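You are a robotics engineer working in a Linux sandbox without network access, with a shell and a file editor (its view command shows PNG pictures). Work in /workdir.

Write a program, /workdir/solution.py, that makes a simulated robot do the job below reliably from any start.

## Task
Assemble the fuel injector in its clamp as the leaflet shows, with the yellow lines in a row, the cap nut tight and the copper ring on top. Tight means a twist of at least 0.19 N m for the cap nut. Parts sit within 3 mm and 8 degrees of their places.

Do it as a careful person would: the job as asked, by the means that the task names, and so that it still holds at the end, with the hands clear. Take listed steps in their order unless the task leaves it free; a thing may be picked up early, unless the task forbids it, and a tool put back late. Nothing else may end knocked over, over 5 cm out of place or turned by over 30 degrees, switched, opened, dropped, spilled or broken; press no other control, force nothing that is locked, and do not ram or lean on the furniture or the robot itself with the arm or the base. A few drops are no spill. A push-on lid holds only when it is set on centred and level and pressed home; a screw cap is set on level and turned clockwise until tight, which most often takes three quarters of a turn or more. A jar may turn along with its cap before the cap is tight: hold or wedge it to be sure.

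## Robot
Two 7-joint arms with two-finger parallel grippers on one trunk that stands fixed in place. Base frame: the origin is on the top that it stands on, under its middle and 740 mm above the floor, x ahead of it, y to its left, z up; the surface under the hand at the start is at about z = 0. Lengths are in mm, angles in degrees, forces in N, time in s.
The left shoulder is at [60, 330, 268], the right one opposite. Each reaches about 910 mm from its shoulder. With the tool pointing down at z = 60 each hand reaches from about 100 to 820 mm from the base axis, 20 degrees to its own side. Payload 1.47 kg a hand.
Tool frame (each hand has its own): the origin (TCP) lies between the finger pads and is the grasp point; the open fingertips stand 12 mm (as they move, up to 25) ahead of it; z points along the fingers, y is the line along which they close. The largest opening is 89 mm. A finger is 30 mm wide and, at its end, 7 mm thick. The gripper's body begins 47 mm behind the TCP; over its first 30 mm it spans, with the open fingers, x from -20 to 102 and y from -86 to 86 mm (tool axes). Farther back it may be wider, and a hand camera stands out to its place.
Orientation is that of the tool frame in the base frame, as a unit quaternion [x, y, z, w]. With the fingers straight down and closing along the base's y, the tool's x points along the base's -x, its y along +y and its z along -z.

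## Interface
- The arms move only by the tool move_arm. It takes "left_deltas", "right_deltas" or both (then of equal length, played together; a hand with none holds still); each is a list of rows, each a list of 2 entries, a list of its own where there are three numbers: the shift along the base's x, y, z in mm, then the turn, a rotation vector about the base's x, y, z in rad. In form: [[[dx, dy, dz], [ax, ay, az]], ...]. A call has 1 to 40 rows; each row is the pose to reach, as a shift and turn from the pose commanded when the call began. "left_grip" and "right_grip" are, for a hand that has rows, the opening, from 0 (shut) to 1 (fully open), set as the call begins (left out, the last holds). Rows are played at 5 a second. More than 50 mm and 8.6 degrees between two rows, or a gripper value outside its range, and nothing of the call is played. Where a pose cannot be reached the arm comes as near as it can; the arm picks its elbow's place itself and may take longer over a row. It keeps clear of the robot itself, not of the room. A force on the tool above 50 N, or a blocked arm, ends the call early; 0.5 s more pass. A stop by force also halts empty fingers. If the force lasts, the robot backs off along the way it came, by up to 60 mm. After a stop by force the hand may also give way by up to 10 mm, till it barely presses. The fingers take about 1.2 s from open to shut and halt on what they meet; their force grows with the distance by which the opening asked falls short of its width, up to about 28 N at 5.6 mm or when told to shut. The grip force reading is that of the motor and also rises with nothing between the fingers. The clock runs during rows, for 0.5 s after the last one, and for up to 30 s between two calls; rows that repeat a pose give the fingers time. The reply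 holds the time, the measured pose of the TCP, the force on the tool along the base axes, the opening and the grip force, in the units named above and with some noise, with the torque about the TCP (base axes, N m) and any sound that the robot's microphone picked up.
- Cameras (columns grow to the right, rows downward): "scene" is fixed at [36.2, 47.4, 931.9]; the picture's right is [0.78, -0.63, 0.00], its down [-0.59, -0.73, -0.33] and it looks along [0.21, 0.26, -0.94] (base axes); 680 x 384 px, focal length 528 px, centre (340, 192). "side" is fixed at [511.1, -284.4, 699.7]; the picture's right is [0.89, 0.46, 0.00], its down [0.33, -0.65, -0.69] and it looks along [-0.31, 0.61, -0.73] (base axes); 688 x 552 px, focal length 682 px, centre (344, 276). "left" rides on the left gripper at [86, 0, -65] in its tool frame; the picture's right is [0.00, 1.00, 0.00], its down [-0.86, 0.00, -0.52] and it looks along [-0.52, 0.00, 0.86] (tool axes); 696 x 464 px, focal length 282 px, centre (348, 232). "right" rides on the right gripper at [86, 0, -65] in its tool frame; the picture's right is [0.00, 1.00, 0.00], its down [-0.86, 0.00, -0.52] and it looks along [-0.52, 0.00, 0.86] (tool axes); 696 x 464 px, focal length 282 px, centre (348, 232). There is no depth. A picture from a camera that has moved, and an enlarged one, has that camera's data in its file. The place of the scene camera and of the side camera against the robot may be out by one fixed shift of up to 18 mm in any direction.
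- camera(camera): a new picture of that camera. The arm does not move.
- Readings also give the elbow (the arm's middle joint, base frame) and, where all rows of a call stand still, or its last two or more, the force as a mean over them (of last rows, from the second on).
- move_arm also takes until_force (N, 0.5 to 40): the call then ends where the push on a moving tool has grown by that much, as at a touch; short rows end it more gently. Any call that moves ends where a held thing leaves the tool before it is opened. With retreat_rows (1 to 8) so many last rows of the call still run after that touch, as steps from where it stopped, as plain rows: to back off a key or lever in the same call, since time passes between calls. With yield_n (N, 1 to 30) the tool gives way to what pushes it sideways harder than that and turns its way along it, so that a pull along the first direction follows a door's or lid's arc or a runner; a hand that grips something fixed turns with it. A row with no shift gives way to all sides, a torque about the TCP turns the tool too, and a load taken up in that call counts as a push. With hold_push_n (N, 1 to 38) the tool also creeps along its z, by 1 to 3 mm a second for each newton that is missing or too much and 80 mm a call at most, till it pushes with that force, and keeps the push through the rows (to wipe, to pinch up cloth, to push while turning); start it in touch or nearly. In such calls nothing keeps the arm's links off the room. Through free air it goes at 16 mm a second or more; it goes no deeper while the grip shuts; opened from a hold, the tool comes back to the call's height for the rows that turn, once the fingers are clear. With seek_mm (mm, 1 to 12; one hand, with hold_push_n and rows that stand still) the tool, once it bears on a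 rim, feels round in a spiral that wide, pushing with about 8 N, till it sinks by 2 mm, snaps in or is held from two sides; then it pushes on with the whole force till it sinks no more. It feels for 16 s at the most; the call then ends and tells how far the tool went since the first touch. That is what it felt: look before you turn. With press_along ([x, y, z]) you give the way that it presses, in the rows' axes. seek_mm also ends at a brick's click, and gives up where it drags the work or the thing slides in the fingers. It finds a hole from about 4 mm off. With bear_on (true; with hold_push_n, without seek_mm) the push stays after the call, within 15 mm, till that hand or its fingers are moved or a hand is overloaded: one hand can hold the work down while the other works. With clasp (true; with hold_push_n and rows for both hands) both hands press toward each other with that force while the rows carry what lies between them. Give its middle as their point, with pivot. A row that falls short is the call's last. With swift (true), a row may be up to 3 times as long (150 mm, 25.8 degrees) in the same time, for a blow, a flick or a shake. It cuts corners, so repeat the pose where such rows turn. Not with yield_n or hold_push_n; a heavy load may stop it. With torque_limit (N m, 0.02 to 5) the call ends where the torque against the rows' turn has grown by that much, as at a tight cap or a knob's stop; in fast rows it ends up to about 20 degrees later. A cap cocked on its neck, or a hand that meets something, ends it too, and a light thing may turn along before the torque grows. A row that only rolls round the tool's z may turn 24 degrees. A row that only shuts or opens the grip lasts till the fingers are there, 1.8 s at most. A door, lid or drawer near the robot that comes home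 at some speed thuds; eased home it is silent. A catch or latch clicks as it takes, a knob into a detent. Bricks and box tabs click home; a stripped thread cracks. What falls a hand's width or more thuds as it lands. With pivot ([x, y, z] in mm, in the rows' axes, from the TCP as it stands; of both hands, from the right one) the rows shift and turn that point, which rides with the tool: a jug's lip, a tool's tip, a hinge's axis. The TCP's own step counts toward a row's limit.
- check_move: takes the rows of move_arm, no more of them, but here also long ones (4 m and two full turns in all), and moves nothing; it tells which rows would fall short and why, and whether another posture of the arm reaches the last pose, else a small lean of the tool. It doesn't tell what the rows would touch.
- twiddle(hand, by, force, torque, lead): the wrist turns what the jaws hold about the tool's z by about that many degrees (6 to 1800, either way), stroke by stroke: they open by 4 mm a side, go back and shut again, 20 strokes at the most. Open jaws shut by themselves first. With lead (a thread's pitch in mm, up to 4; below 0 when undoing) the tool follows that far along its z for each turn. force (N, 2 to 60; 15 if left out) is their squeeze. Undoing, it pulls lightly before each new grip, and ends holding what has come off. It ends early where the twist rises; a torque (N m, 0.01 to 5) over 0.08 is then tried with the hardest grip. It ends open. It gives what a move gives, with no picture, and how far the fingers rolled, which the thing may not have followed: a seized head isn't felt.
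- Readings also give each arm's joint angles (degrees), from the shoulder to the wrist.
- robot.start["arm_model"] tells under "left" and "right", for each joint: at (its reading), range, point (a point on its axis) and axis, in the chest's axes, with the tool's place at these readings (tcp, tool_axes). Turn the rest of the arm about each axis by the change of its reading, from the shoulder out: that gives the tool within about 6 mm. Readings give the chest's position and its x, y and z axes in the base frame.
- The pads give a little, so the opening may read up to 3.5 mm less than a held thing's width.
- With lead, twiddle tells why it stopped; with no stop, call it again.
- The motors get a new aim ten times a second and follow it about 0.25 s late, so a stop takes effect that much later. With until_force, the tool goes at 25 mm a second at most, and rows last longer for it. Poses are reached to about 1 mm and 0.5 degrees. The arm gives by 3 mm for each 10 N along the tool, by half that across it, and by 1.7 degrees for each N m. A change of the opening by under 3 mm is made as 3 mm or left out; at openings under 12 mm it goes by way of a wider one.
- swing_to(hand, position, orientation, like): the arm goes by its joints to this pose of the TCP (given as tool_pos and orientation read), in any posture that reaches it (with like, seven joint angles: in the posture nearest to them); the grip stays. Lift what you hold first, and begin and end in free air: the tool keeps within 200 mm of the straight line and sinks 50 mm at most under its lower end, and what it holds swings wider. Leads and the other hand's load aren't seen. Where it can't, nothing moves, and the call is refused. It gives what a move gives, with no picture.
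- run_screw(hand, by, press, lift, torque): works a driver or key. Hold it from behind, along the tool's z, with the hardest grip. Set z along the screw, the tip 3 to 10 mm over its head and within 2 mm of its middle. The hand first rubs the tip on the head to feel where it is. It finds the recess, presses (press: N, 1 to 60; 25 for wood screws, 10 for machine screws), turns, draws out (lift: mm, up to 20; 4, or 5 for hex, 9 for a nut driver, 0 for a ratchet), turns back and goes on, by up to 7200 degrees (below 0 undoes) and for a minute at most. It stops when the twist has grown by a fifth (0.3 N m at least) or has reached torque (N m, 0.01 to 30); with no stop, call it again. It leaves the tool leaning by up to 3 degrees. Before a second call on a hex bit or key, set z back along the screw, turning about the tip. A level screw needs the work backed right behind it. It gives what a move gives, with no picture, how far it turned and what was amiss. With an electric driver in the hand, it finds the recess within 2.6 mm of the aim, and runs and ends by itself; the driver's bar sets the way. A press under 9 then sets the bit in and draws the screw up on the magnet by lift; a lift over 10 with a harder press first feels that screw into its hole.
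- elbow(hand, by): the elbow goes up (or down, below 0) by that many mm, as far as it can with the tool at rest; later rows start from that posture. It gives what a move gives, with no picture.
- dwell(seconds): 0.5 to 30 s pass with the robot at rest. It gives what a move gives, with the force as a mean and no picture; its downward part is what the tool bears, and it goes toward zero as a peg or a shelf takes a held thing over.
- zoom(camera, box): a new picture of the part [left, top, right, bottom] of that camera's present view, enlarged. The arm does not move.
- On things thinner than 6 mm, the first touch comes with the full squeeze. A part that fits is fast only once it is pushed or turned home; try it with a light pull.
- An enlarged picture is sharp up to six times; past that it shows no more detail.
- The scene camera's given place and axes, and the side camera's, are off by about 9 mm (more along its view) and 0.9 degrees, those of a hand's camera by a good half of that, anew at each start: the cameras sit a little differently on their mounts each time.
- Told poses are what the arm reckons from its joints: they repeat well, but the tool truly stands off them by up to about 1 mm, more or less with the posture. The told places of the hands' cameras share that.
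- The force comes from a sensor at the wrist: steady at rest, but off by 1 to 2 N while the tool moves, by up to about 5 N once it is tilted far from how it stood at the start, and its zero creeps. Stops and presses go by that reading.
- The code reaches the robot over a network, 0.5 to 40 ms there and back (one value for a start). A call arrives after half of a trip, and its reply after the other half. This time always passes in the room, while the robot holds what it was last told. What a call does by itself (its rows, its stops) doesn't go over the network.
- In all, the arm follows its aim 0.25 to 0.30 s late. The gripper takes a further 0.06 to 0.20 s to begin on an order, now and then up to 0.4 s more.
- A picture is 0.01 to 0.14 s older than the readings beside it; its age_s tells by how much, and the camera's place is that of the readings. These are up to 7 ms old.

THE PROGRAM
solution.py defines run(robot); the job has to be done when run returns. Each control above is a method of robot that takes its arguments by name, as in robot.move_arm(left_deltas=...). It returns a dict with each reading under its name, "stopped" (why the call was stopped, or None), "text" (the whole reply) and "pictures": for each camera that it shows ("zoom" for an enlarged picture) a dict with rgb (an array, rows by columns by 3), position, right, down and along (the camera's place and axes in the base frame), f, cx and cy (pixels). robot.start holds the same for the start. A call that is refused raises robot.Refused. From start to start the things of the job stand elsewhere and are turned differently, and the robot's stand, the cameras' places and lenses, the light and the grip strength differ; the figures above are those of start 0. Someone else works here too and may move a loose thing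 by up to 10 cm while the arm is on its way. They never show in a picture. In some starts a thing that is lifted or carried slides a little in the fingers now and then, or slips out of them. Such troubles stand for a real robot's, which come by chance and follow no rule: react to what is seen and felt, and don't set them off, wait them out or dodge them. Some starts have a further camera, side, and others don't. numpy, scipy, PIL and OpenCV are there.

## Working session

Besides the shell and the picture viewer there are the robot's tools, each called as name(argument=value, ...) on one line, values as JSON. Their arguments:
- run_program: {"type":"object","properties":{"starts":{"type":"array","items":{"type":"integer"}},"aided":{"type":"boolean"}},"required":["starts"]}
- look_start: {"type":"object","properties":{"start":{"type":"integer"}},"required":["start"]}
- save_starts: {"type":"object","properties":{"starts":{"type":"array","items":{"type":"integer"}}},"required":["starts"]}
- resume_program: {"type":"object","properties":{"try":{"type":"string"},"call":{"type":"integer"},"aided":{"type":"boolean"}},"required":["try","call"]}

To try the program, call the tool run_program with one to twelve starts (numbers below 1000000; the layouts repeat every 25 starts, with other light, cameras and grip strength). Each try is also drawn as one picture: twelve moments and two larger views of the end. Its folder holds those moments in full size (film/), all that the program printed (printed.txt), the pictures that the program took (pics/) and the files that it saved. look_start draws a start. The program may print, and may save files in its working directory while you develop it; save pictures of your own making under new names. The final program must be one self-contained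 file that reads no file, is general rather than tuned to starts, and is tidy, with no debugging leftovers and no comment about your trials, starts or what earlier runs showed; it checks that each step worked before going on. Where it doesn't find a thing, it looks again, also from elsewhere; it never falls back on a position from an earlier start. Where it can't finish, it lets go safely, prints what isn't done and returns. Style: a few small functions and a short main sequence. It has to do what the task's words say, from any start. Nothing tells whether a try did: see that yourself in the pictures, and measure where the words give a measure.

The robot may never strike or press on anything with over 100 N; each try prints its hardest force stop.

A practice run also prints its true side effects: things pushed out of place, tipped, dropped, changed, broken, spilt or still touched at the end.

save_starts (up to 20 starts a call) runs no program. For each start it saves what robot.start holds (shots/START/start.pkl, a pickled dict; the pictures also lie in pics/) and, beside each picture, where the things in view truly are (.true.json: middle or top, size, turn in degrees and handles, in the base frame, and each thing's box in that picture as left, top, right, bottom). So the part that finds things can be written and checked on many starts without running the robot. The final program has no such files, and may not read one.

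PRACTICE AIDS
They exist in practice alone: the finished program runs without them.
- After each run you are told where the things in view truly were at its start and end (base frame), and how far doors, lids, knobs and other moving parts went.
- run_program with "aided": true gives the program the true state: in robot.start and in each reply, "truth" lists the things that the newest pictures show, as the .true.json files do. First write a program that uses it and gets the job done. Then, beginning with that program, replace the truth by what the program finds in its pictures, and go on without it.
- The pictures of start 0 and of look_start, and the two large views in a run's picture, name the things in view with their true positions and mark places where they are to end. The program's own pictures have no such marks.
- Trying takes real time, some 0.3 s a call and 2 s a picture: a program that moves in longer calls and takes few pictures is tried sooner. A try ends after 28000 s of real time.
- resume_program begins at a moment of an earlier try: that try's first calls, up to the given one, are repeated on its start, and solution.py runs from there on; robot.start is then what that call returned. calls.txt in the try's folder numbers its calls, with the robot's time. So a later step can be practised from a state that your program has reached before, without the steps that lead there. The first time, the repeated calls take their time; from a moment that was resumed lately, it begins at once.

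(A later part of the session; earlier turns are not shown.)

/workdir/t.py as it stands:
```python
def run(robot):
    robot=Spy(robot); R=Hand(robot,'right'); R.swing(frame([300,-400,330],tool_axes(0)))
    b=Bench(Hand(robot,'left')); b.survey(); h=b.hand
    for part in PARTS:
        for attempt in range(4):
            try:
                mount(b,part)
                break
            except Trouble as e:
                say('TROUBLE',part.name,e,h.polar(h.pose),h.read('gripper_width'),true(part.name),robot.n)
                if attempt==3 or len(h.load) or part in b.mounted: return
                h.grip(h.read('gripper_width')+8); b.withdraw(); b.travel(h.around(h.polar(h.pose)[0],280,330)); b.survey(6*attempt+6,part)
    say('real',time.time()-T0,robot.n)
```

```bash
cd /workdir && ls && wc -l src/*.py t.py devhook.py
```

```text
dev.py
devhook.py
devlib.py
e1.py
e10.py
e11.py
e12.py
e13.py
e14.py
e15.py
e16.py
e17.py
e18.py
e2.py
e3.py
e4.py
e5.py
e6.py
e7.py
e8.py
e9.py
ev
k1.py
k2.py
kin.py
lg
m0.pkl
m1.pkl
mk
o1.txt
o2.txt
par
pics
runs
sh.py
sheet.py
shots
show.py
solution.py
src
start0
t.py
tl.py
v
   54 src/a_geom.py
    8 src/b_const.py
  228 src/c_see.py
  116 src/d_hand.py
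   74 src/e_map.py
   75 src/f_parts.py
  215 src/g_site.py
   98 src/h_grasp.py
  182 src/i_job.py
   13 t.py
   31 devhook.py
 1094 total
```

```bash
cd /workdir && cat src/a_geom.py src/b_const.py src/d_hand.py
```

```text
from copy import copy
from dataclasses import dataclass
from functools import cache, cached_property
from itertools import product

import cv2
import numpy as np
from scipy import ndimage
from scipy.optimize import least_squares
from scipy.spatial.transform import Rotation

EX, EY, EZ = np.eye(3)


def unit(v):
    return v / (np.linalg.norm(v, axis=-1, keepdims=True) + 1e-9)


def turn(axis, degrees):
    return Rotation.from_rotvec(np.multiply(axis, degrees), degrees=True).as_matrix()


def heading(v):
    return np.degrees(np.arctan2(v[1], v[0]))


def wrap(degrees):
    return (degrees + 180) % 360 - 180


def frame(position, axes=np.eye(3)):
    """A pose as a 4 x 4 matrix."""
    pose = np.eye(4)
    pose[:3, :3], pose[:3, 3] = axes, position
    return pose


def carry(pose, points):
    return np.asarray(points) @ pose[:3, :3].T + pose[:3, 3]


def nudged(pose, step):
    """The pose shifted by step[:3] (mm) and turned by step[3:] (degrees), both in the outer axes."""
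    return frame(pose[:3, 3] + step[:3], turn(np.asarray(step[3:], float), 1) @ pose[:3, :3])


def raised(pose, height):
    return nudged(pose, [0, 0, height, 0, 0, 0])


def lattice(*spans):
    """All points of a grid with the given (from, to, step) along each axis."""
    axes = [np.linspace(a, b, int(np.ceil(abs(b - a) / step)) + 1) for a, b, step in spans]
    return np.stack(np.meshgrid(*axes, indexing="ij"), -1).reshape(-1, len(spans))
CAMERA = frame([86, 0, -65], np.array([[0, 1, 0], [-0.8566, 0, -0.516], [-0.516, 0, 0.8566]]).T)
PICTURE, FOCAL = np.array([696, 464]), 282.5
FINGERTIP = 25.0
BODY_TOP = 100.4
DOWELS = (4.35, 11.93), (4.35, -11.93)
SHIFTS, SHIFTS_AND_YAW, SLIDES_AND_YAW = np.eye(6)[:3], np.eye(6)[[0, 1, 2, 5]], np.eye(6)[[0, 1, 5]]
MOUNT_TRUST = np.repeat([0.25, 2.0], 3)
UP, DOWN, OUT = (0, 1), (0, -1), (1, 0)
class Trouble(Exception):
    """A step that did not go as planned."""


def tool_axes(side, lean=0.0, roll=0.0):
    """Fingers down with the camera toward the heading side; lean tips them toward the camera, roll across it."""
    return turn(EZ, side) @ turn(EX, roll) @ turn(EY, -lean) * [1, -1, -1]


def between(a, b):
    """The shift and turn that take pose a to pose b."""
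    return np.r_[b[:3, 3] - a[:3, 3], Rotation.from_matrix(b[:3, :3] @ a[:3, :3].T).as_rotvec(degrees=True)]


def steps(poses, shift, angle):
    """The poses after the first, with more put in so that no step is longer than shift or angle."""
    out = []
    for a, b in zip(poses, poses[1:]):
        way = between(a, b)
        n = int(max(np.linalg.norm(way[:3]) / shift, np.linalg.norm(way[3:]) / angle)) + 1
        out += [nudged(a, way * i / n) for i in range(1, n + 1)]
    return out


class Hand:
    """One arm: its readings, moves and camera."""

    def __init__(self, robot, name):
        self.robot, self.name, self.reply = robot, name, robot.start
        self.shoulder = np.add(robot.start["arm_model"][name]["point"][0], robot.start["chest position"])
        self.mount, self.table = np.zeros(6), np.zeros(3)
        self.aim, self.load = self.pose, np.zeros((0, 3))

    def read(self, what):
        return self.reply[f"{self.name}_{what}"]

    @property
    def pose(self):
        return frame(self.read("tool_pos"), Rotation.from_quat(self.read("orientation")).as_matrix())

    def points(self):
        """Points that fill the hand and what it holds (tool axes)."""
        return np.r_[hand_points(round(self.read("gripper_width"))), self.load]

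    def around(self, bearing, radius, height, spin=0.0, lean=0.0, roll=0.0):
        """A tool pose given about the arm's base; spin turns the camera away from straight outward."""
        position = self.shoulder * [1, 1, 0] + turn(EZ, bearing) @ [radius, 0, height]
        return frame(position, tool_axes(bearing + spin, lean, roll))

    def polar(self, pose):
        """The arguments of around that give this pose."""
        out = pose[:3, 3] - self.shoulder
        side, roll, pitch = Rotation.from_matrix(pose[:3, :3] * [1, -1, -1]).as_euler("ZXY", degrees=True)
        return np.array([heading(out), np.hypot(*out[:2]), pose[2, 3], wrap(side - heading(out)), -pitch, roll])

    def rows(self, poses):
        ways = [between(self.aim, pose) for pose in poses]
        return {f"{self.name}_deltas": [[w[:3].tolist(), np.radians(w[3:]).tolist()] for w in ways]}

    def play(self, poses, **options):
        """One call of move_arm; true if the last pose was reached."""
        self.reply = self.robot.move_arm(**self.rows(poses), **options)
        miss = between(self.pose, poses[-1])
        reached = not self.reply["stopped"] and np.linalg.norm(miss[:3]) < 3 and np.linalg.norm(miss[3:]) < 2
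        self.aim = poses[-1] if reached else self.pose
        if "left the tool" in (self.reply["stopped"] or "") and len(self.load):
            self.load = self.load[:0]
            raise Trouble("it slipped out of the fingers")
        return reached

    def move(self, *poses, pace=40, **options):
        """Goes straight through the poses; true if it got to the last."""
        way = steps([self.aim, *poses], pace, 8)
        return all(self.play(way[i:i + 20], **options) for i in range(0, len(way), 20))

    def home_in(self, pose):
        """Takes out what the arm is off a pose that it has just gone to."""
        for _ in range(3):
            miss = between(self.pose, pose)
            if np.linalg.norm(miss[:2]) < 0.35:
                break
            self.play([nudged(self.aim, 0.7 * miss)])

    def can_reach(self, poses):
        stride = len(poses) // 40 + 1
        reply = self.robot.check_move(**self.rows(poses[::-stride][::-1]))
        [say("  check", self.polar(poses[-1]).round(), v[v.find("("):][:60]) for k, v in reply.items() if "short" in k]  #DEV
        return f"{self.name} hand would fall short" not in reply

    def cramped(self, pose, points):
        """By how many mm the wrist or the hand's points are too near the arm's own shoulder and base."""
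        x, y, z = carry(np.linalg.inv(pose), self.shoulder)
        nearest = np.hypot(*(carry(pose, points) - self.shoulder)[:, :2].T).min()
        return max(0, 112 - np.hypot(np.hypot(x, y) - 76, z + 247), 76 - nearest, abs(self.polar(pose)[3]) - 160)

    def grip(self, width):
        self.play([self.aim], **{f"{self.name}_grip": min(1.0, width / 89)})
        return self.read("gripper_width")

    def swing(self, pose):
        """Goes by the joints to the pose, with the elbow up and the wrist unwound."""
        bearing, _, _, spin, *_ = self.polar(pose) * (1 if self.name == "left" else -1)
        like = [-bearing, -30, 0, 145, 0, 60, spin]
        self.reply = self.robot.swing_to(hand=self.name, position=pose[:3, 3].tolist(), like=like,
                                         orientation=Rotation.from_matrix(pose[:3, :3]).as_quat().tolist())
        self.aim = self.pose

    def look(self, point=None, width=0.0):
        """A picture: the whole view, or about width mm around the point."""
        if point is None:
            return View(self.robot.camera(camera=self.name)["pictures"][self.name], self.mount, self.table)
        seen = carry(np.linalg.inv(self.pose @ CAMERA @ nudged(np.eye(4), self.mount)), point)
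        half = PICTURE / 2 * np.clip(width * FOCAL / seen[2] / PICTURE[1], 1 / 6, 1)
        middle = np.clip(PICTURE / 2 + FOCAL * seen[:2] / seen[2], half, PICTURE - half)
        box = np.rint(np.r_[middle - half, middle + half]).astype(int).tolist()
        return View(self.robot.zoom(camera=self.name, box=box)["pictures"]["zoom"], self.mount, self.table)
```

```bash
cd /workdir && cat src/f_parts.py src/h_grasp.py src/i_job.py t.py devhook.py mk
```

```text
def rectangle(half_x, half_y, near_z, far_z):
    return np.array([(-half_x, -half_y, near_z), (-half_x, half_y, near_z), (half_x, half_y, far_z),
                     (half_x, -half_y, far_z)], float)


def tube(outer, inner, height):
    return Shape([(0, 0), (outer, 0), (outer, height), (0, height)], [(0, 0, 0, inner, DOWN), (0, 0, height, inner, UP)])


def drilled(z, bore):
    return [(0, 0, z, bore, UP), (-12.7, 0, z, 1.05, UP), *((x, y, z, 2.75, UP) for x, y in DOWELS)]


BODY = Shape([(0, -8), (17.4, -8), (17.4, 0), (0, 0)], drilled(0, 8.45)).above(-1)
HOLDER = Shape([(0, 0)], [(0, 28, 27.5, 4.4, UP), (-50, 28, 21.5, 4.4, UP), (50, 28, 16, 4.5, UP)],
               rectangle(77.8, 51.9, 16, 16))
NUT_GROOVES = Shape([(0, 0)], [(0, 0, z, 21.7, OUT) for z in (34, 38, 48)])
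LEAFLET = Shape([(0, 0)], corners=rectangle(96, 210, 0, 265) + 96 * EX)

# Blocks that stand on the table: x, y, half length, half width, corner radius, top.
CLAMP_BLOCKS = [(0, 0, 0, 0, 19, 100), (0, 0, 49, 58, 0, 10), (1, 0, 25, 36, 0, 37), (-28, 0, 28, 13, 0, 73),
                *((x, 0, 8, 43, 0, 32) for x in (-20, 20)), *((x, y, 0, 0, 7, 18) for x in (-39, 39) for y in (-48, 48))]
HOLDER_BLOCKS = [(0, 0, 78, 52, 0, 16), (0, 28, 0, 0, 4, 28), (-50, 28, 0, 0, 4, 23)]
ARM_BLOCKS = [(0, 0, 0, 0, 70, 14), (0, 0, 0, 0, 48, 200)]
LEAFLET_BLOCKS = [(x + 6, 0, 6, 210, 2, 1.37 * (x + 12)) for x in range(0, 192, 12)]

# Colours, as logarithms of red and of blue over green, less those of the table.
STEEL, BRASS, BLUE, COPPER = (0.2, 0.17), (0.33, -0.34), (-0.1, 0.46), (0.66, -0.25)


@dataclass(eq=False)
class Part:
    name: str
    shape: Shape
    colour: tuple
    seat: tuple  # where its foot belongs, from the middle of the body's top
    width: float  # where it is gripped
    free: float  # length above its foot that the fingers leave free
    sure: float = 0.42  # share of its edges that a close look has to show
    drop: float = 0.0  # height over its seat at which it is let go
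    keyed: bool = False  # its yellow line has to meet the body's
    slot: tuple = None  # where it stands in the parts holder
    perch: float = 0.0  # height of the peg that it may sit on

    def attitudes(self, step):
        """The ways in which it may rest over the origin: groups of poses, step degrees apart."""
        yaws = [frame(0, turn(EZ, yaw)) for yaw in range(0, 360, step)]
        shape, groups = self.shape, [[raised(pose, z) for pose in yaws[:None if self is DISC else 1]] for z in {0, self.perch}]
        if shape.height > shape.radius:
            groups += [list(group @ shape.lying) for group in np.array_split(yaws, 3)]
        if self is NOZZLE:
            groups.append([yaw @ frame([-7, 0, 16.7], turn(EY, 105.4)) @ frame(-18.4 * EZ) for yaw in yaws])
        if self in (THRUST, NUT):
            groups.append([shape.flip])
        return groups


SLEEVE = Part("spacer sleeve", tube(7.8, 5, 13), BRASS, (0, 0, -56.4), 15.3, 4.5, drop=52.8)
SPRING = Part("spring", tube(7.8, 4.9, 31), BLUE, (0, 0, -43.4), 15.8, 16, 0.27, drop=28.5)
THRUST = Part("thrust piece", Shape([(0, 0), (4.2, 0), (4.2, 8), (7.8, 8), (7.6, 19), (0, 19)]),
              STEEL, (0, 0, -20.4), 15.8, 11.5, drop=9.8)
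PINS = [Part("dowel pin", Shape([(0, 0), (1.4, 0), (2.5, 2.5), (2.5, 27.5), (1.4, 30), (0, 30)]),
             STEEL, (x, y, -10), 4.8, 14.5, 0.35, slot=(slot, -28, 4.2)) for (x, y), slot in zip(DOWELS, (50, 0))]
DISC = Part("stop disc", Shape([(0, 0), (17.4, 0), (17.4, 12), (0, 12)], drilled(12, 2.55)),
            STEEL, (0, 0, 0), 34.9, 2, keyed=True)
NEEDLE = Part("nozzle needle", Shape([(0, 0), (1.4, 0), (2.25, 3), (2.25, 11.6), (4, 11.6), (4, 34), (2.9, 36),
                                      (2.9, 47), (0.45, 52.6), (0, 52.6)]),
              STEEL, (0, 0, 0.4), 8, 23, 0.35, slot=(-50, -28, 4.6))
NOZZLE = Part("nozzle", Shape([(0, 0), (17.35, 0), (17.35, 18.4), (8.9, 18.4), (8.9, 49), (3.3, 56), (1.2, 60), (0, 60)]),
              STEEL, (0, 0, 12), 17.7, 22, 0.37, keyed=True)
NUT = Part("cap nut", Shape([(0, 0), (21.8, 0), (21.8, 48), (20.7, 60), (0, 60)],
                            [(0, 0, 0, 18.6, DOWN), (0, 0, 60, 9.4, UP)]),
           STEEL, (0, 0, -18.4), 43.4, 15, 0.22, drop=6.4)
RING = Part("copper ring", tube(16.4, 9.65, 4), COPPER, (0, 0, 41.6), 32.8, -2.5, drop=3.5, perch=16)
PARTS = [SLEEVE, SPRING, THRUST, *PINS, DISC, NEEDLE, NOZZLE, NUT, RING]
TURNS = [frame(0, turn(EZ, yaw)) for yaw in range(0, 360, 15)]


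@dataclass
class Grasp:
    cost: float
    opening: float
    pick: np.ndarray  # the tool where it takes the part
    place: np.ndarray  # the tool where it lets go
    held: np.ndarray  # the part in the tool's axes


def holds(part, upward):
    """Ways for the pads to lie on a part whose axis points up (1), level (0) or down (-1), as pairs
    of a cost and the tool's pose in the part's axes."""
    free, way_up = (1.5, part.shape.flip) if upward < 0 else (part.free, np.eye(4))
    line = np.outer(np.arange(max(free, 0) + 0.25, part.shape.height, 0.5), EZ)
    line = line[np.abs(part.shape.depth(carry(way_up, line)) - part.width / 2) < 0.6]
    leans = [lean for lean in range(-126, 127, 9) if (abs(lean) < 50 if upward else abs(lean) > 40)]
    asides = [sign * aside for sign in (1, -1) for aside in (2.2, 3.4, 6, 10, 15, 20, 24)]
    for lean, aside, higher in product(leans, asides, (0, 0.13, 0.27)):
        axes = tool_axes(0, lean)
        lowest = axes @ [-15 if lean > 0 else 15, 0, FINGERTIP]
        hold = frame([aside, 0, free + higher * len(line)] - lowest, axes)
        x, _, z = carry(np.linalg.inv(hold), line).T
        touched = np.hypot(np.maximum(np.abs(x) - 11, 0), np.maximum(np.abs(z - 6) - 15, 0)) < 4
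        share = touched.sum() / min(len(line), 56)
        if share > 0.4:
            cost = 60 * max(0, 1 - share) + 0.4 * abs(x[touched].mean()) + 0.3 * abs(lean) + 20 * higher + 9 / abs(aside)
            yield cost, way_up @ hold


def awkwardness(hand, relief, pose, opening, with_fingers=False):
    """A cost for how near the hand is to the things around it and to the ends of its reach."""
    points, (spin, _, roll) = hand_points(opening), hand.polar(pose)[3:]
    placed, in_finger = carry(pose, points), points[:, 2] > -34
    cost = 5 * hand.cramped(pose, points) + (spin / 45) ** 2 + 0.4 * abs(roll)
    for margin, weight in ((2, 1000), (4, 30), (8, 10), (14, 4)):
        cost += weight * (relief.rise(placed[~in_finger], margin + 4) > -4
                          or with_fingers and relief.rise(placed[in_finger], margin) > -0.2)
    return cost


def grasps(bench, part, goals):
    """The ways to take the part where it rests and to bring it to one of the (cost, pose) goals, the best first."""
    hand, relief, pose = bench.hand, bench.chart(without=part), bench.places[part]
    upward, waiting = round(pose[2, 2]), []
    ends = [pose, pose @ part.shape.flip][:1 + part.shape.reversible]
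    for least, hold in sorted(holds(part, upward), key=lambda item: item[0]):
        while waiting and waiting[-1].cost < least:
            yield waiting.pop()

        @cache
        def places(turned):
            found = []
            for cost, goal in goals:
                place = goal @ TURNS[turned] @ hold
                fall = max(0, 1 - carry(place, hand_points(part.width))[:, 2].min())
                cost += 8 * fall + awkwardness(hand, relief, raised(place, fall), part.width + 8)
                found.append((cost, raised(place, fall)))
            return found

        for end, (turned, grip), (gap, doubt) in product(ends, enumerate(TURNS @ hold), ((12, 0), (7, 8))):
            pick = end @ grip
            if pick[2, 2] < -0.55 and abs(pick[2, 1]) < 0.55:
                cost = least + doubt + awkwardness(hand, relief, pick, part.width + gap, True)
                waiting += [Grasp(cost + more, part.width + gap, pick, place, np.linalg.inv(grip))
                            for more, place in places(turned * (part.keyed and upward > 0)) if cost + more < 300]
        waiting.sort(key=lambda grasp: -grasp.cost)
    yield from reversed(waiting)


def plan(bench, part, goals):
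    """The best grasp whose two ends the arm can reach, or None."""
    hand, asked = bench.hand, {}

    def reaches(end, pose):
        key = (end, *np.rint(hand.polar(pose)[3:] / [15, 9, 15]))
        if key not in asked and len(asked) < 80:
            asked[key] = hand.can_reach([*bench.route(hand.aim, pose, hand_points(part.width)), pose])
        return asked.get(key)

    return next((g for g in grasps(bench, part, goals) if reaches("pick", g.pick) and reaches("place", g.place)), None)


def seat_goals(bench, part):
    turns = TURNS[:1] if part.keyed else TURNS[::12] if part in PINS and bench.places[part][2, 2] > 0.5 else TURNS
    return [(0, raised(bench.seat(part), part.drop) @ turned) for turned in turns]


def table_goals(bench, part):
    """Poses on a free spot from which the part is easier to take: its line inward, or its top outward."""
    room = ndimage.distance_transform_edt(bench.chart(without=part).heights == 0)
    spots = np.array([bench.hand.around(bearing, radius, 0.5) for bearing, radius in lattice((-70, 70, 4), (290, 400, 15))])
    spot = spots[room[bench.relief.index(spots[:, :3, 3])].argmax()] * [1, -1, -1, 1]
    ways = TURNS[:1] if part.keyed or bench.places[part][2, 2] > 0.5 else part.shape.lying @ TURNS[::12]
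    goals = [spot @ turned @ way for turned in TURNS for way in ways]
    return [(20 + 20 * spot[:2, 0] @ (goal[:2, 0] * part.keyed - goal[:2, 2]), goal) for goal in goals]
def check_hold(hand, part):
    excess = hand.read("gripper_width") - part.width
    if excess < -0.7 * part.width:
        hand.load = hand.load[:0]
    if not -2.5 < excess < 2:
        raise Trouble("it is not held properly")


def pick(bench, part, grasp):
    """Takes the part and lifts it; gives its pose in the tool's axes."""
    hand, pose = bench.hand, bench.places[part]
    fingertips = carry(grasp.pick, hand_points(grasp.opening))[:, 2].min()
    hover = raised(grasp.pick, carry(pose, part.shape.solid)[:, 2].max() + 12 - fingertips)
    hand.grip(grasp.opening)
    bench.travel(hover)
    view = hand.look(carry(pose, part.shape.middle), 60 + part.shape.height / 2)
    seen, share = fit(bench.showing(part, pose), pose, [view], SHIFTS[:2], (1.5, 0.8, 0.5))
    keep("hover", [view]); say(" hover", share, (seen - pose)[:2, 3], hand.polar(grasp.pick), hand.polar(grasp.place)[3:], grasp.cost)  #DEV
    if share < 0.45 * part.sure:
        raise Trouble("it is no longer where it was")
    hand.move(grasp.pick, pace=3, until_force=6)
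    if hand.pose[2, 3] > grasp.pick[2, 3] + 2:
        raise Trouble("the fingers met something on the way down")
    hand.home_in(grasp.pick)
    hand.grip(0)
    check_hold(hand, part)
    off = between(np.eye(4), np.linalg.inv(grasp.pick) @ hand.pose) * [1, 0, 1, 0, 1, 0]
    held = np.linalg.inv(nudged(np.eye(4), off)) @ grasp.held
    say(" gripped", hand.read("gripper_width"), off, hand.read("contact_force"), hand.robot.n); hand.robot.watch(hand, part, held)  #DEV
    del bench.places[part]
    bench.relief, hand.load = bench.chart(), carry(held, part.shape.rim[0])
    hand.move(raised(grasp.pick, 16), pace=6)
    check_hold(hand, part)
    return held


def release(bench, part, pose):
    """Lets the part go, so that it comes to rest at the pose, and takes the hand off it."""
    hand = bench.hand
    hand.load = hand.load[:0]
    hand.grip(part.width + 8)
    bench.places[part] = pose
    bench.relief = bench.chart()
    bench.withdraw()


def set_down(bench, part, held, place):
    bench.travel(raised(place, 16))
    bench.hand.home_in(raised(place, 16))
    bench.hand.move(place, pace=2.5, until_force=4)
    release(bench, part, bench.hand.pose @ held)
    bench.guesses[part] = [bench.places[part]]


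def lower(hand, part, place):
    """Lowers the held part to the place; where it meets a rim it is lifted and tried a little aside."""
    level = raised(hand.aim, place[2, 3] - hand.pose[2, 3])
    for i in range(20):
        aside = frame(turn(EZ, 137.5 * i) @ EX * 0.5 * np.sqrt(i)) @ level
        if i:
            hand.play([raised(aside, hand.pose[2, 3] - aside[2, 3] + 4)])
        hand.move(aside, pace=2.5, until_force=5)
        say("  peck", between(place, hand.pose)[:3], true(part.name))  #DEV
        check_hold(hand, part)
        if hand.pose[2, 3] < place[2, 3] + 1.5:
            return
    raise Trouble("it would not go in")


def press(hand, home, force):
    """Pushes down toward home with up to that force, steering against the arm's outward give, and eases off."""
    aim, inward = hand.aim, unit((hand.shoulder - home[:3, 3])[:2])
    for _ in range(24):
        felt, miss = np.array(hand.read("contact_force")), between(hand.pose, home)
        if felt[2] > force or miss[2] > 0:
            break
        aim = nudged(aim, [*(0.2 * felt[:2] + 0.7 * miss[:2] + 0.5 * inward), -2, 0, 0, 0])
        hand.play([aim])
        hand.aim = aim
    say("  press", _, -miss[:3], felt, true("dowel pin"))  #DEV
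    hand.move(raised(home, -miss[2]), pace=4)


def touch(bench, point):
    """Brings the shut fingers down on the point; gives the tool's pose over it at the height of the touch."""
    hand = bench.hand
    pose = hand.around(*hand.polar(frame(point + FINGERTIP * EZ))[:3])
    hand.grip(0)
    bench.travel(raised(pose, 8))
    hand.home_in(raised(pose, 8))
    if hand.move(raised(pose, -8), pace=1.5, until_force=3):
        raise Trouble("nothing was felt where it should be")
    say("  touch", between(pose, hand.pose)[:3], hand.read("contact_force"))  #DEV
    return raised(pose, hand.pose[2, 3] - pose[2, 3])


def set_upright(bench, pin):
    """Pinches the pin's top from two sides in turn."""
    hand, top = bench.hand, raised(bench.seat(pin), pin.shape.height)
    hand.move(raised(hand.aim, 6))
    hand.grip(17)
    for sides in ((0, 180), (90, -90)):
        poses = [top @ frame(0, tool_axes(side, lean)) @ frame((7 - FINGERTIP) * EZ) for lean in (0, -12) for side in sides]
        pose = min(poses, key=lambda pose: awkwardness(hand, bench.relief, pose, 17) + pose[2, 2])
        hand.move(raised(pose, 15))
        if hand.move(pose, pace=3, until_force=5):
            hand.home_in(pose)
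            hand.grip(0)
            hand.grip(17)
            say("  pinch", true("dowel pin"))  #DEV
        hand.move(raised(pose, 15))


def drive_home(bench, pin):
    """Presses the pin in with the fingertips till it stands out no more than it should."""
    top = carry(bench.seat(pin), 2 * pin.shape.middle)
    for force in (24, 33, 42, 42, 0):
        pose = touch(bench, top)
        excess = pose[2, 3] - bench.face - (top[2] - BODY_TOP)
        say("  excess", excess)  #DEV
        if excess < (0.7 if force else 1.5):
            return
        press(bench.hand, raised(pose, -excess - 0.5), force)
        set_upright(bench, pin)
    raise Trouble("it would not go home")


def mount(bench, part):
    """Finds the part, takes it and sets it in its place; if it lies badly, it is first laid elsewhere."""
    hand = bench.hand
    for _ in range(3):
        bench.locate(part)
        grasp = plan(bench, part, seat_goals(bench, part)) if bench.places[part][2, 2] > part.keyed - 0.5 else None
        if grasp:
            break
        grasp = plan(bench, part, table_goals(bench, part))
        if grasp is None:
            raise Trouble("the fingers cannot get at it")
        set_down(bench, part, pick(bench, part, grasp), grasp.place)
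        say(" RELAID", true(part.name))  #DEV
    else:
        raise Trouble("it could not be turned the right way")
    held = pick(bench, part, grasp)
    try:
        place = grasp.place @ grasp.held @ np.linalg.inv(held)
        entry = raised(place, bench.relief.rise(carry(place, hand.load), 10) + 5)
        bench.travel(entry)
        hand.home_in(entry)
        check_hold(hand, part)
        keep("held", [hand.look(carry(hand.pose @ held, part.shape.middle), 90)], tool=hand.pose, held=held, body=bench.body, part=PARTS.index(part)); say(" entry", carry(hand.pose @ held, part.shape.middle), true(part.name), hand.robot.n)  #DEV
        lower(hand, part, raised(place, 6) if part in PINS else place)
    except Trouble:
        if len(hand.load):
            set_down(bench, part, held, grasp.pick)
        raise
    if part in PINS:
        press(hand, raised(place, -2), 22)
    bench.mounted.append(part)
    release(bench, part, bench.seat(part))
    if part is THRUST:
        bench.face = touch(bench, bench.body[:3, 3])[2, 3]
    if part in PINS:
        drive_home(bench, part)
    if part is NUT:
        tighten(bench)
    bench.withdraw()
    top = carry(bench.seat(part), 2 * part.shape.middle); top[2] = max(top[2], 100); keep("set", bench.inspect(top, 90, 70), body=bench.body, part=PARTS.index(part)); say(" set", true(part.name), hand.robot.n)  #DEV


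def tighten(bench):
    hand = bench.hand
    pose = hand.around(*hand.polar(raised(bench.body, 35))[:3])
    hand.grip(NUT.width + 14)
    bench.travel(raised(pose, 45))
    hand.move(pose, pace=5, until_force=6)
    hand.home_in(pose)
    for _ in range(5):
        hand.reply = hand.robot.twiddle(hand=hand.name, by=1800, force=25, torque=0.25, lead=1.5)
        hand.aim = hand.pose
        say(" twiddle", hand.reply["fingers rolled"], hand.pose[:3, 3], true("cap nut"), true("nozzle"), true("stop disc"), hand.robot.n)  #DEV
        if hand.reply["stopped"]:
            break
def run(robot):
    robot=Spy(robot); R=Hand(robot,'right'); R.swing(frame([300,-400,330],tool_axes(0)))
    b=Bench(Hand(robot,'left')); b.survey(); h=b.hand
    for part in PARTS:
        for attempt in range(4):
            try:
                mount(b,part)
                break
            except Trouble as e:
                say('TROUBLE',part.name,e,h.polar(h.pose),h.read('gripper_width'),true(part.name),robot.n)
                if attempt==3 or len(h.load) or part in b.mounted: return
                h.grip(h.read('gripper_width')+8); b.withdraw(); b.travel(h.around(h.polar(h.pose)[0],280,330)); b.survey(6*attempt+6,part)
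    say('real',time.time()-T0,robot.n)
import pickle, time
np.set_printoptions(precision=1,suppress=True,linewidth=200)
LOG=open('log.txt','w'); TRUTH={}; SC={}; NKEEP=[0]; T0=time.time()
def say(*a): print(*[round(float(x),2) if isinstance(x,(float,np.floating)) else x for x in a],file=LOG,flush=True)
def keep(tag,views,**more):
    NKEEP[0]+=1
    pickle.dump(dict(views=[dict(jpg=cv2.imencode('.jpg',v.rgb.astype(np.uint8),[cv2.IMWRITE_JPEG_QUALITY,98,cv2.IMWRITE_JPEG_SAMPLING_FACTOR,cv2.IMWRITE_JPEG_SAMPLING_FACTOR_444])[1],position=v.told[:3,3],right=v.told[:3,0],down=v.told[:3,1],along=v.told[:3,2],f=v.lens[0,0],cx=v.lens[0,2],cy=v.lens[1,2]) for v in views],mount=views[0].mount.copy(),table=views[0].table.copy(),truth=dict(TRUTH),**more),open(f'k{NKEEP[0]:03d}_{tag.replace(" ","-")}.pkl','wb'))
def note_truth(reply):
    L=reply.get('truth') or []
    for n in {t['name'] for t in L}: TRUTH[n]=[t for t in L if t['name']==n]
def true(n): return 'T'+';'.join('%d %d %d t%d y%d'%(*t['centre'],t['tilt'],t['yaw']) for t in TRUTH.get(n,[])) if TRUTH else ''
class Spy:
    def __init__(s,r): s.r=r; s.n=0; s.w=None; note_truth(r.start)
    def watch(s,hand,part,held): s.w=[hand,part,carry(held,part.shape.middle),held,0]
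    def slid(s,r):
        if not s.w or not len(s.w[0].load) or not r.get('truth') or 'left_tool_pos' not in r: return
        P=frame(r['left_tool_pos'],Rotation.from_quat(r['left_orientation']).as_matrix())
        L=[(carry(np.linalg.inv(P),t['centre']),t['tilt']) for t in r['truth'] if t['name']==s.w[1].name]
        if not L: return
        c,t=min(L,key=lambda l:np.linalg.norm(l[0])); e=np.degrees(np.arccos(abs((P@s.w[3])[2,2]).clip(0,1))); dt=min(t,180-t)-e
        if np.abs(c-s.w[2]).max()>1.9 or abs(dt-s.w[4])>3: say('   SLID',s.n,s.w[1].name,c-s.w[2],'tilt',round(dt),'z',P[2,3]); s.w[2]=c; s.w[4]=dt
    def __getattr__(s,k):
        a=getattr(s.r,k)
        if k in('start','Refused'): return a
        def call(**kw):
            r=a(**kw); s.n+=1; note_truth(r); s.slid(r)
            for key in r:
                if 'sound' in key or 'heard' in key: say('   SOUND',s.n,r[key])
            if r.get('stopped') and 'as much as was asked' not in r['stopped']: say('   STOP',s.n,k,r['stopped'][:130])
            return r
        return call
#!/bin/bash
cd /workdir; for f in src/*.py devhook.py t.py; do cat $f; echo; echo; done > solution.py; python -c "import solution"; rm -f log.txt
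```

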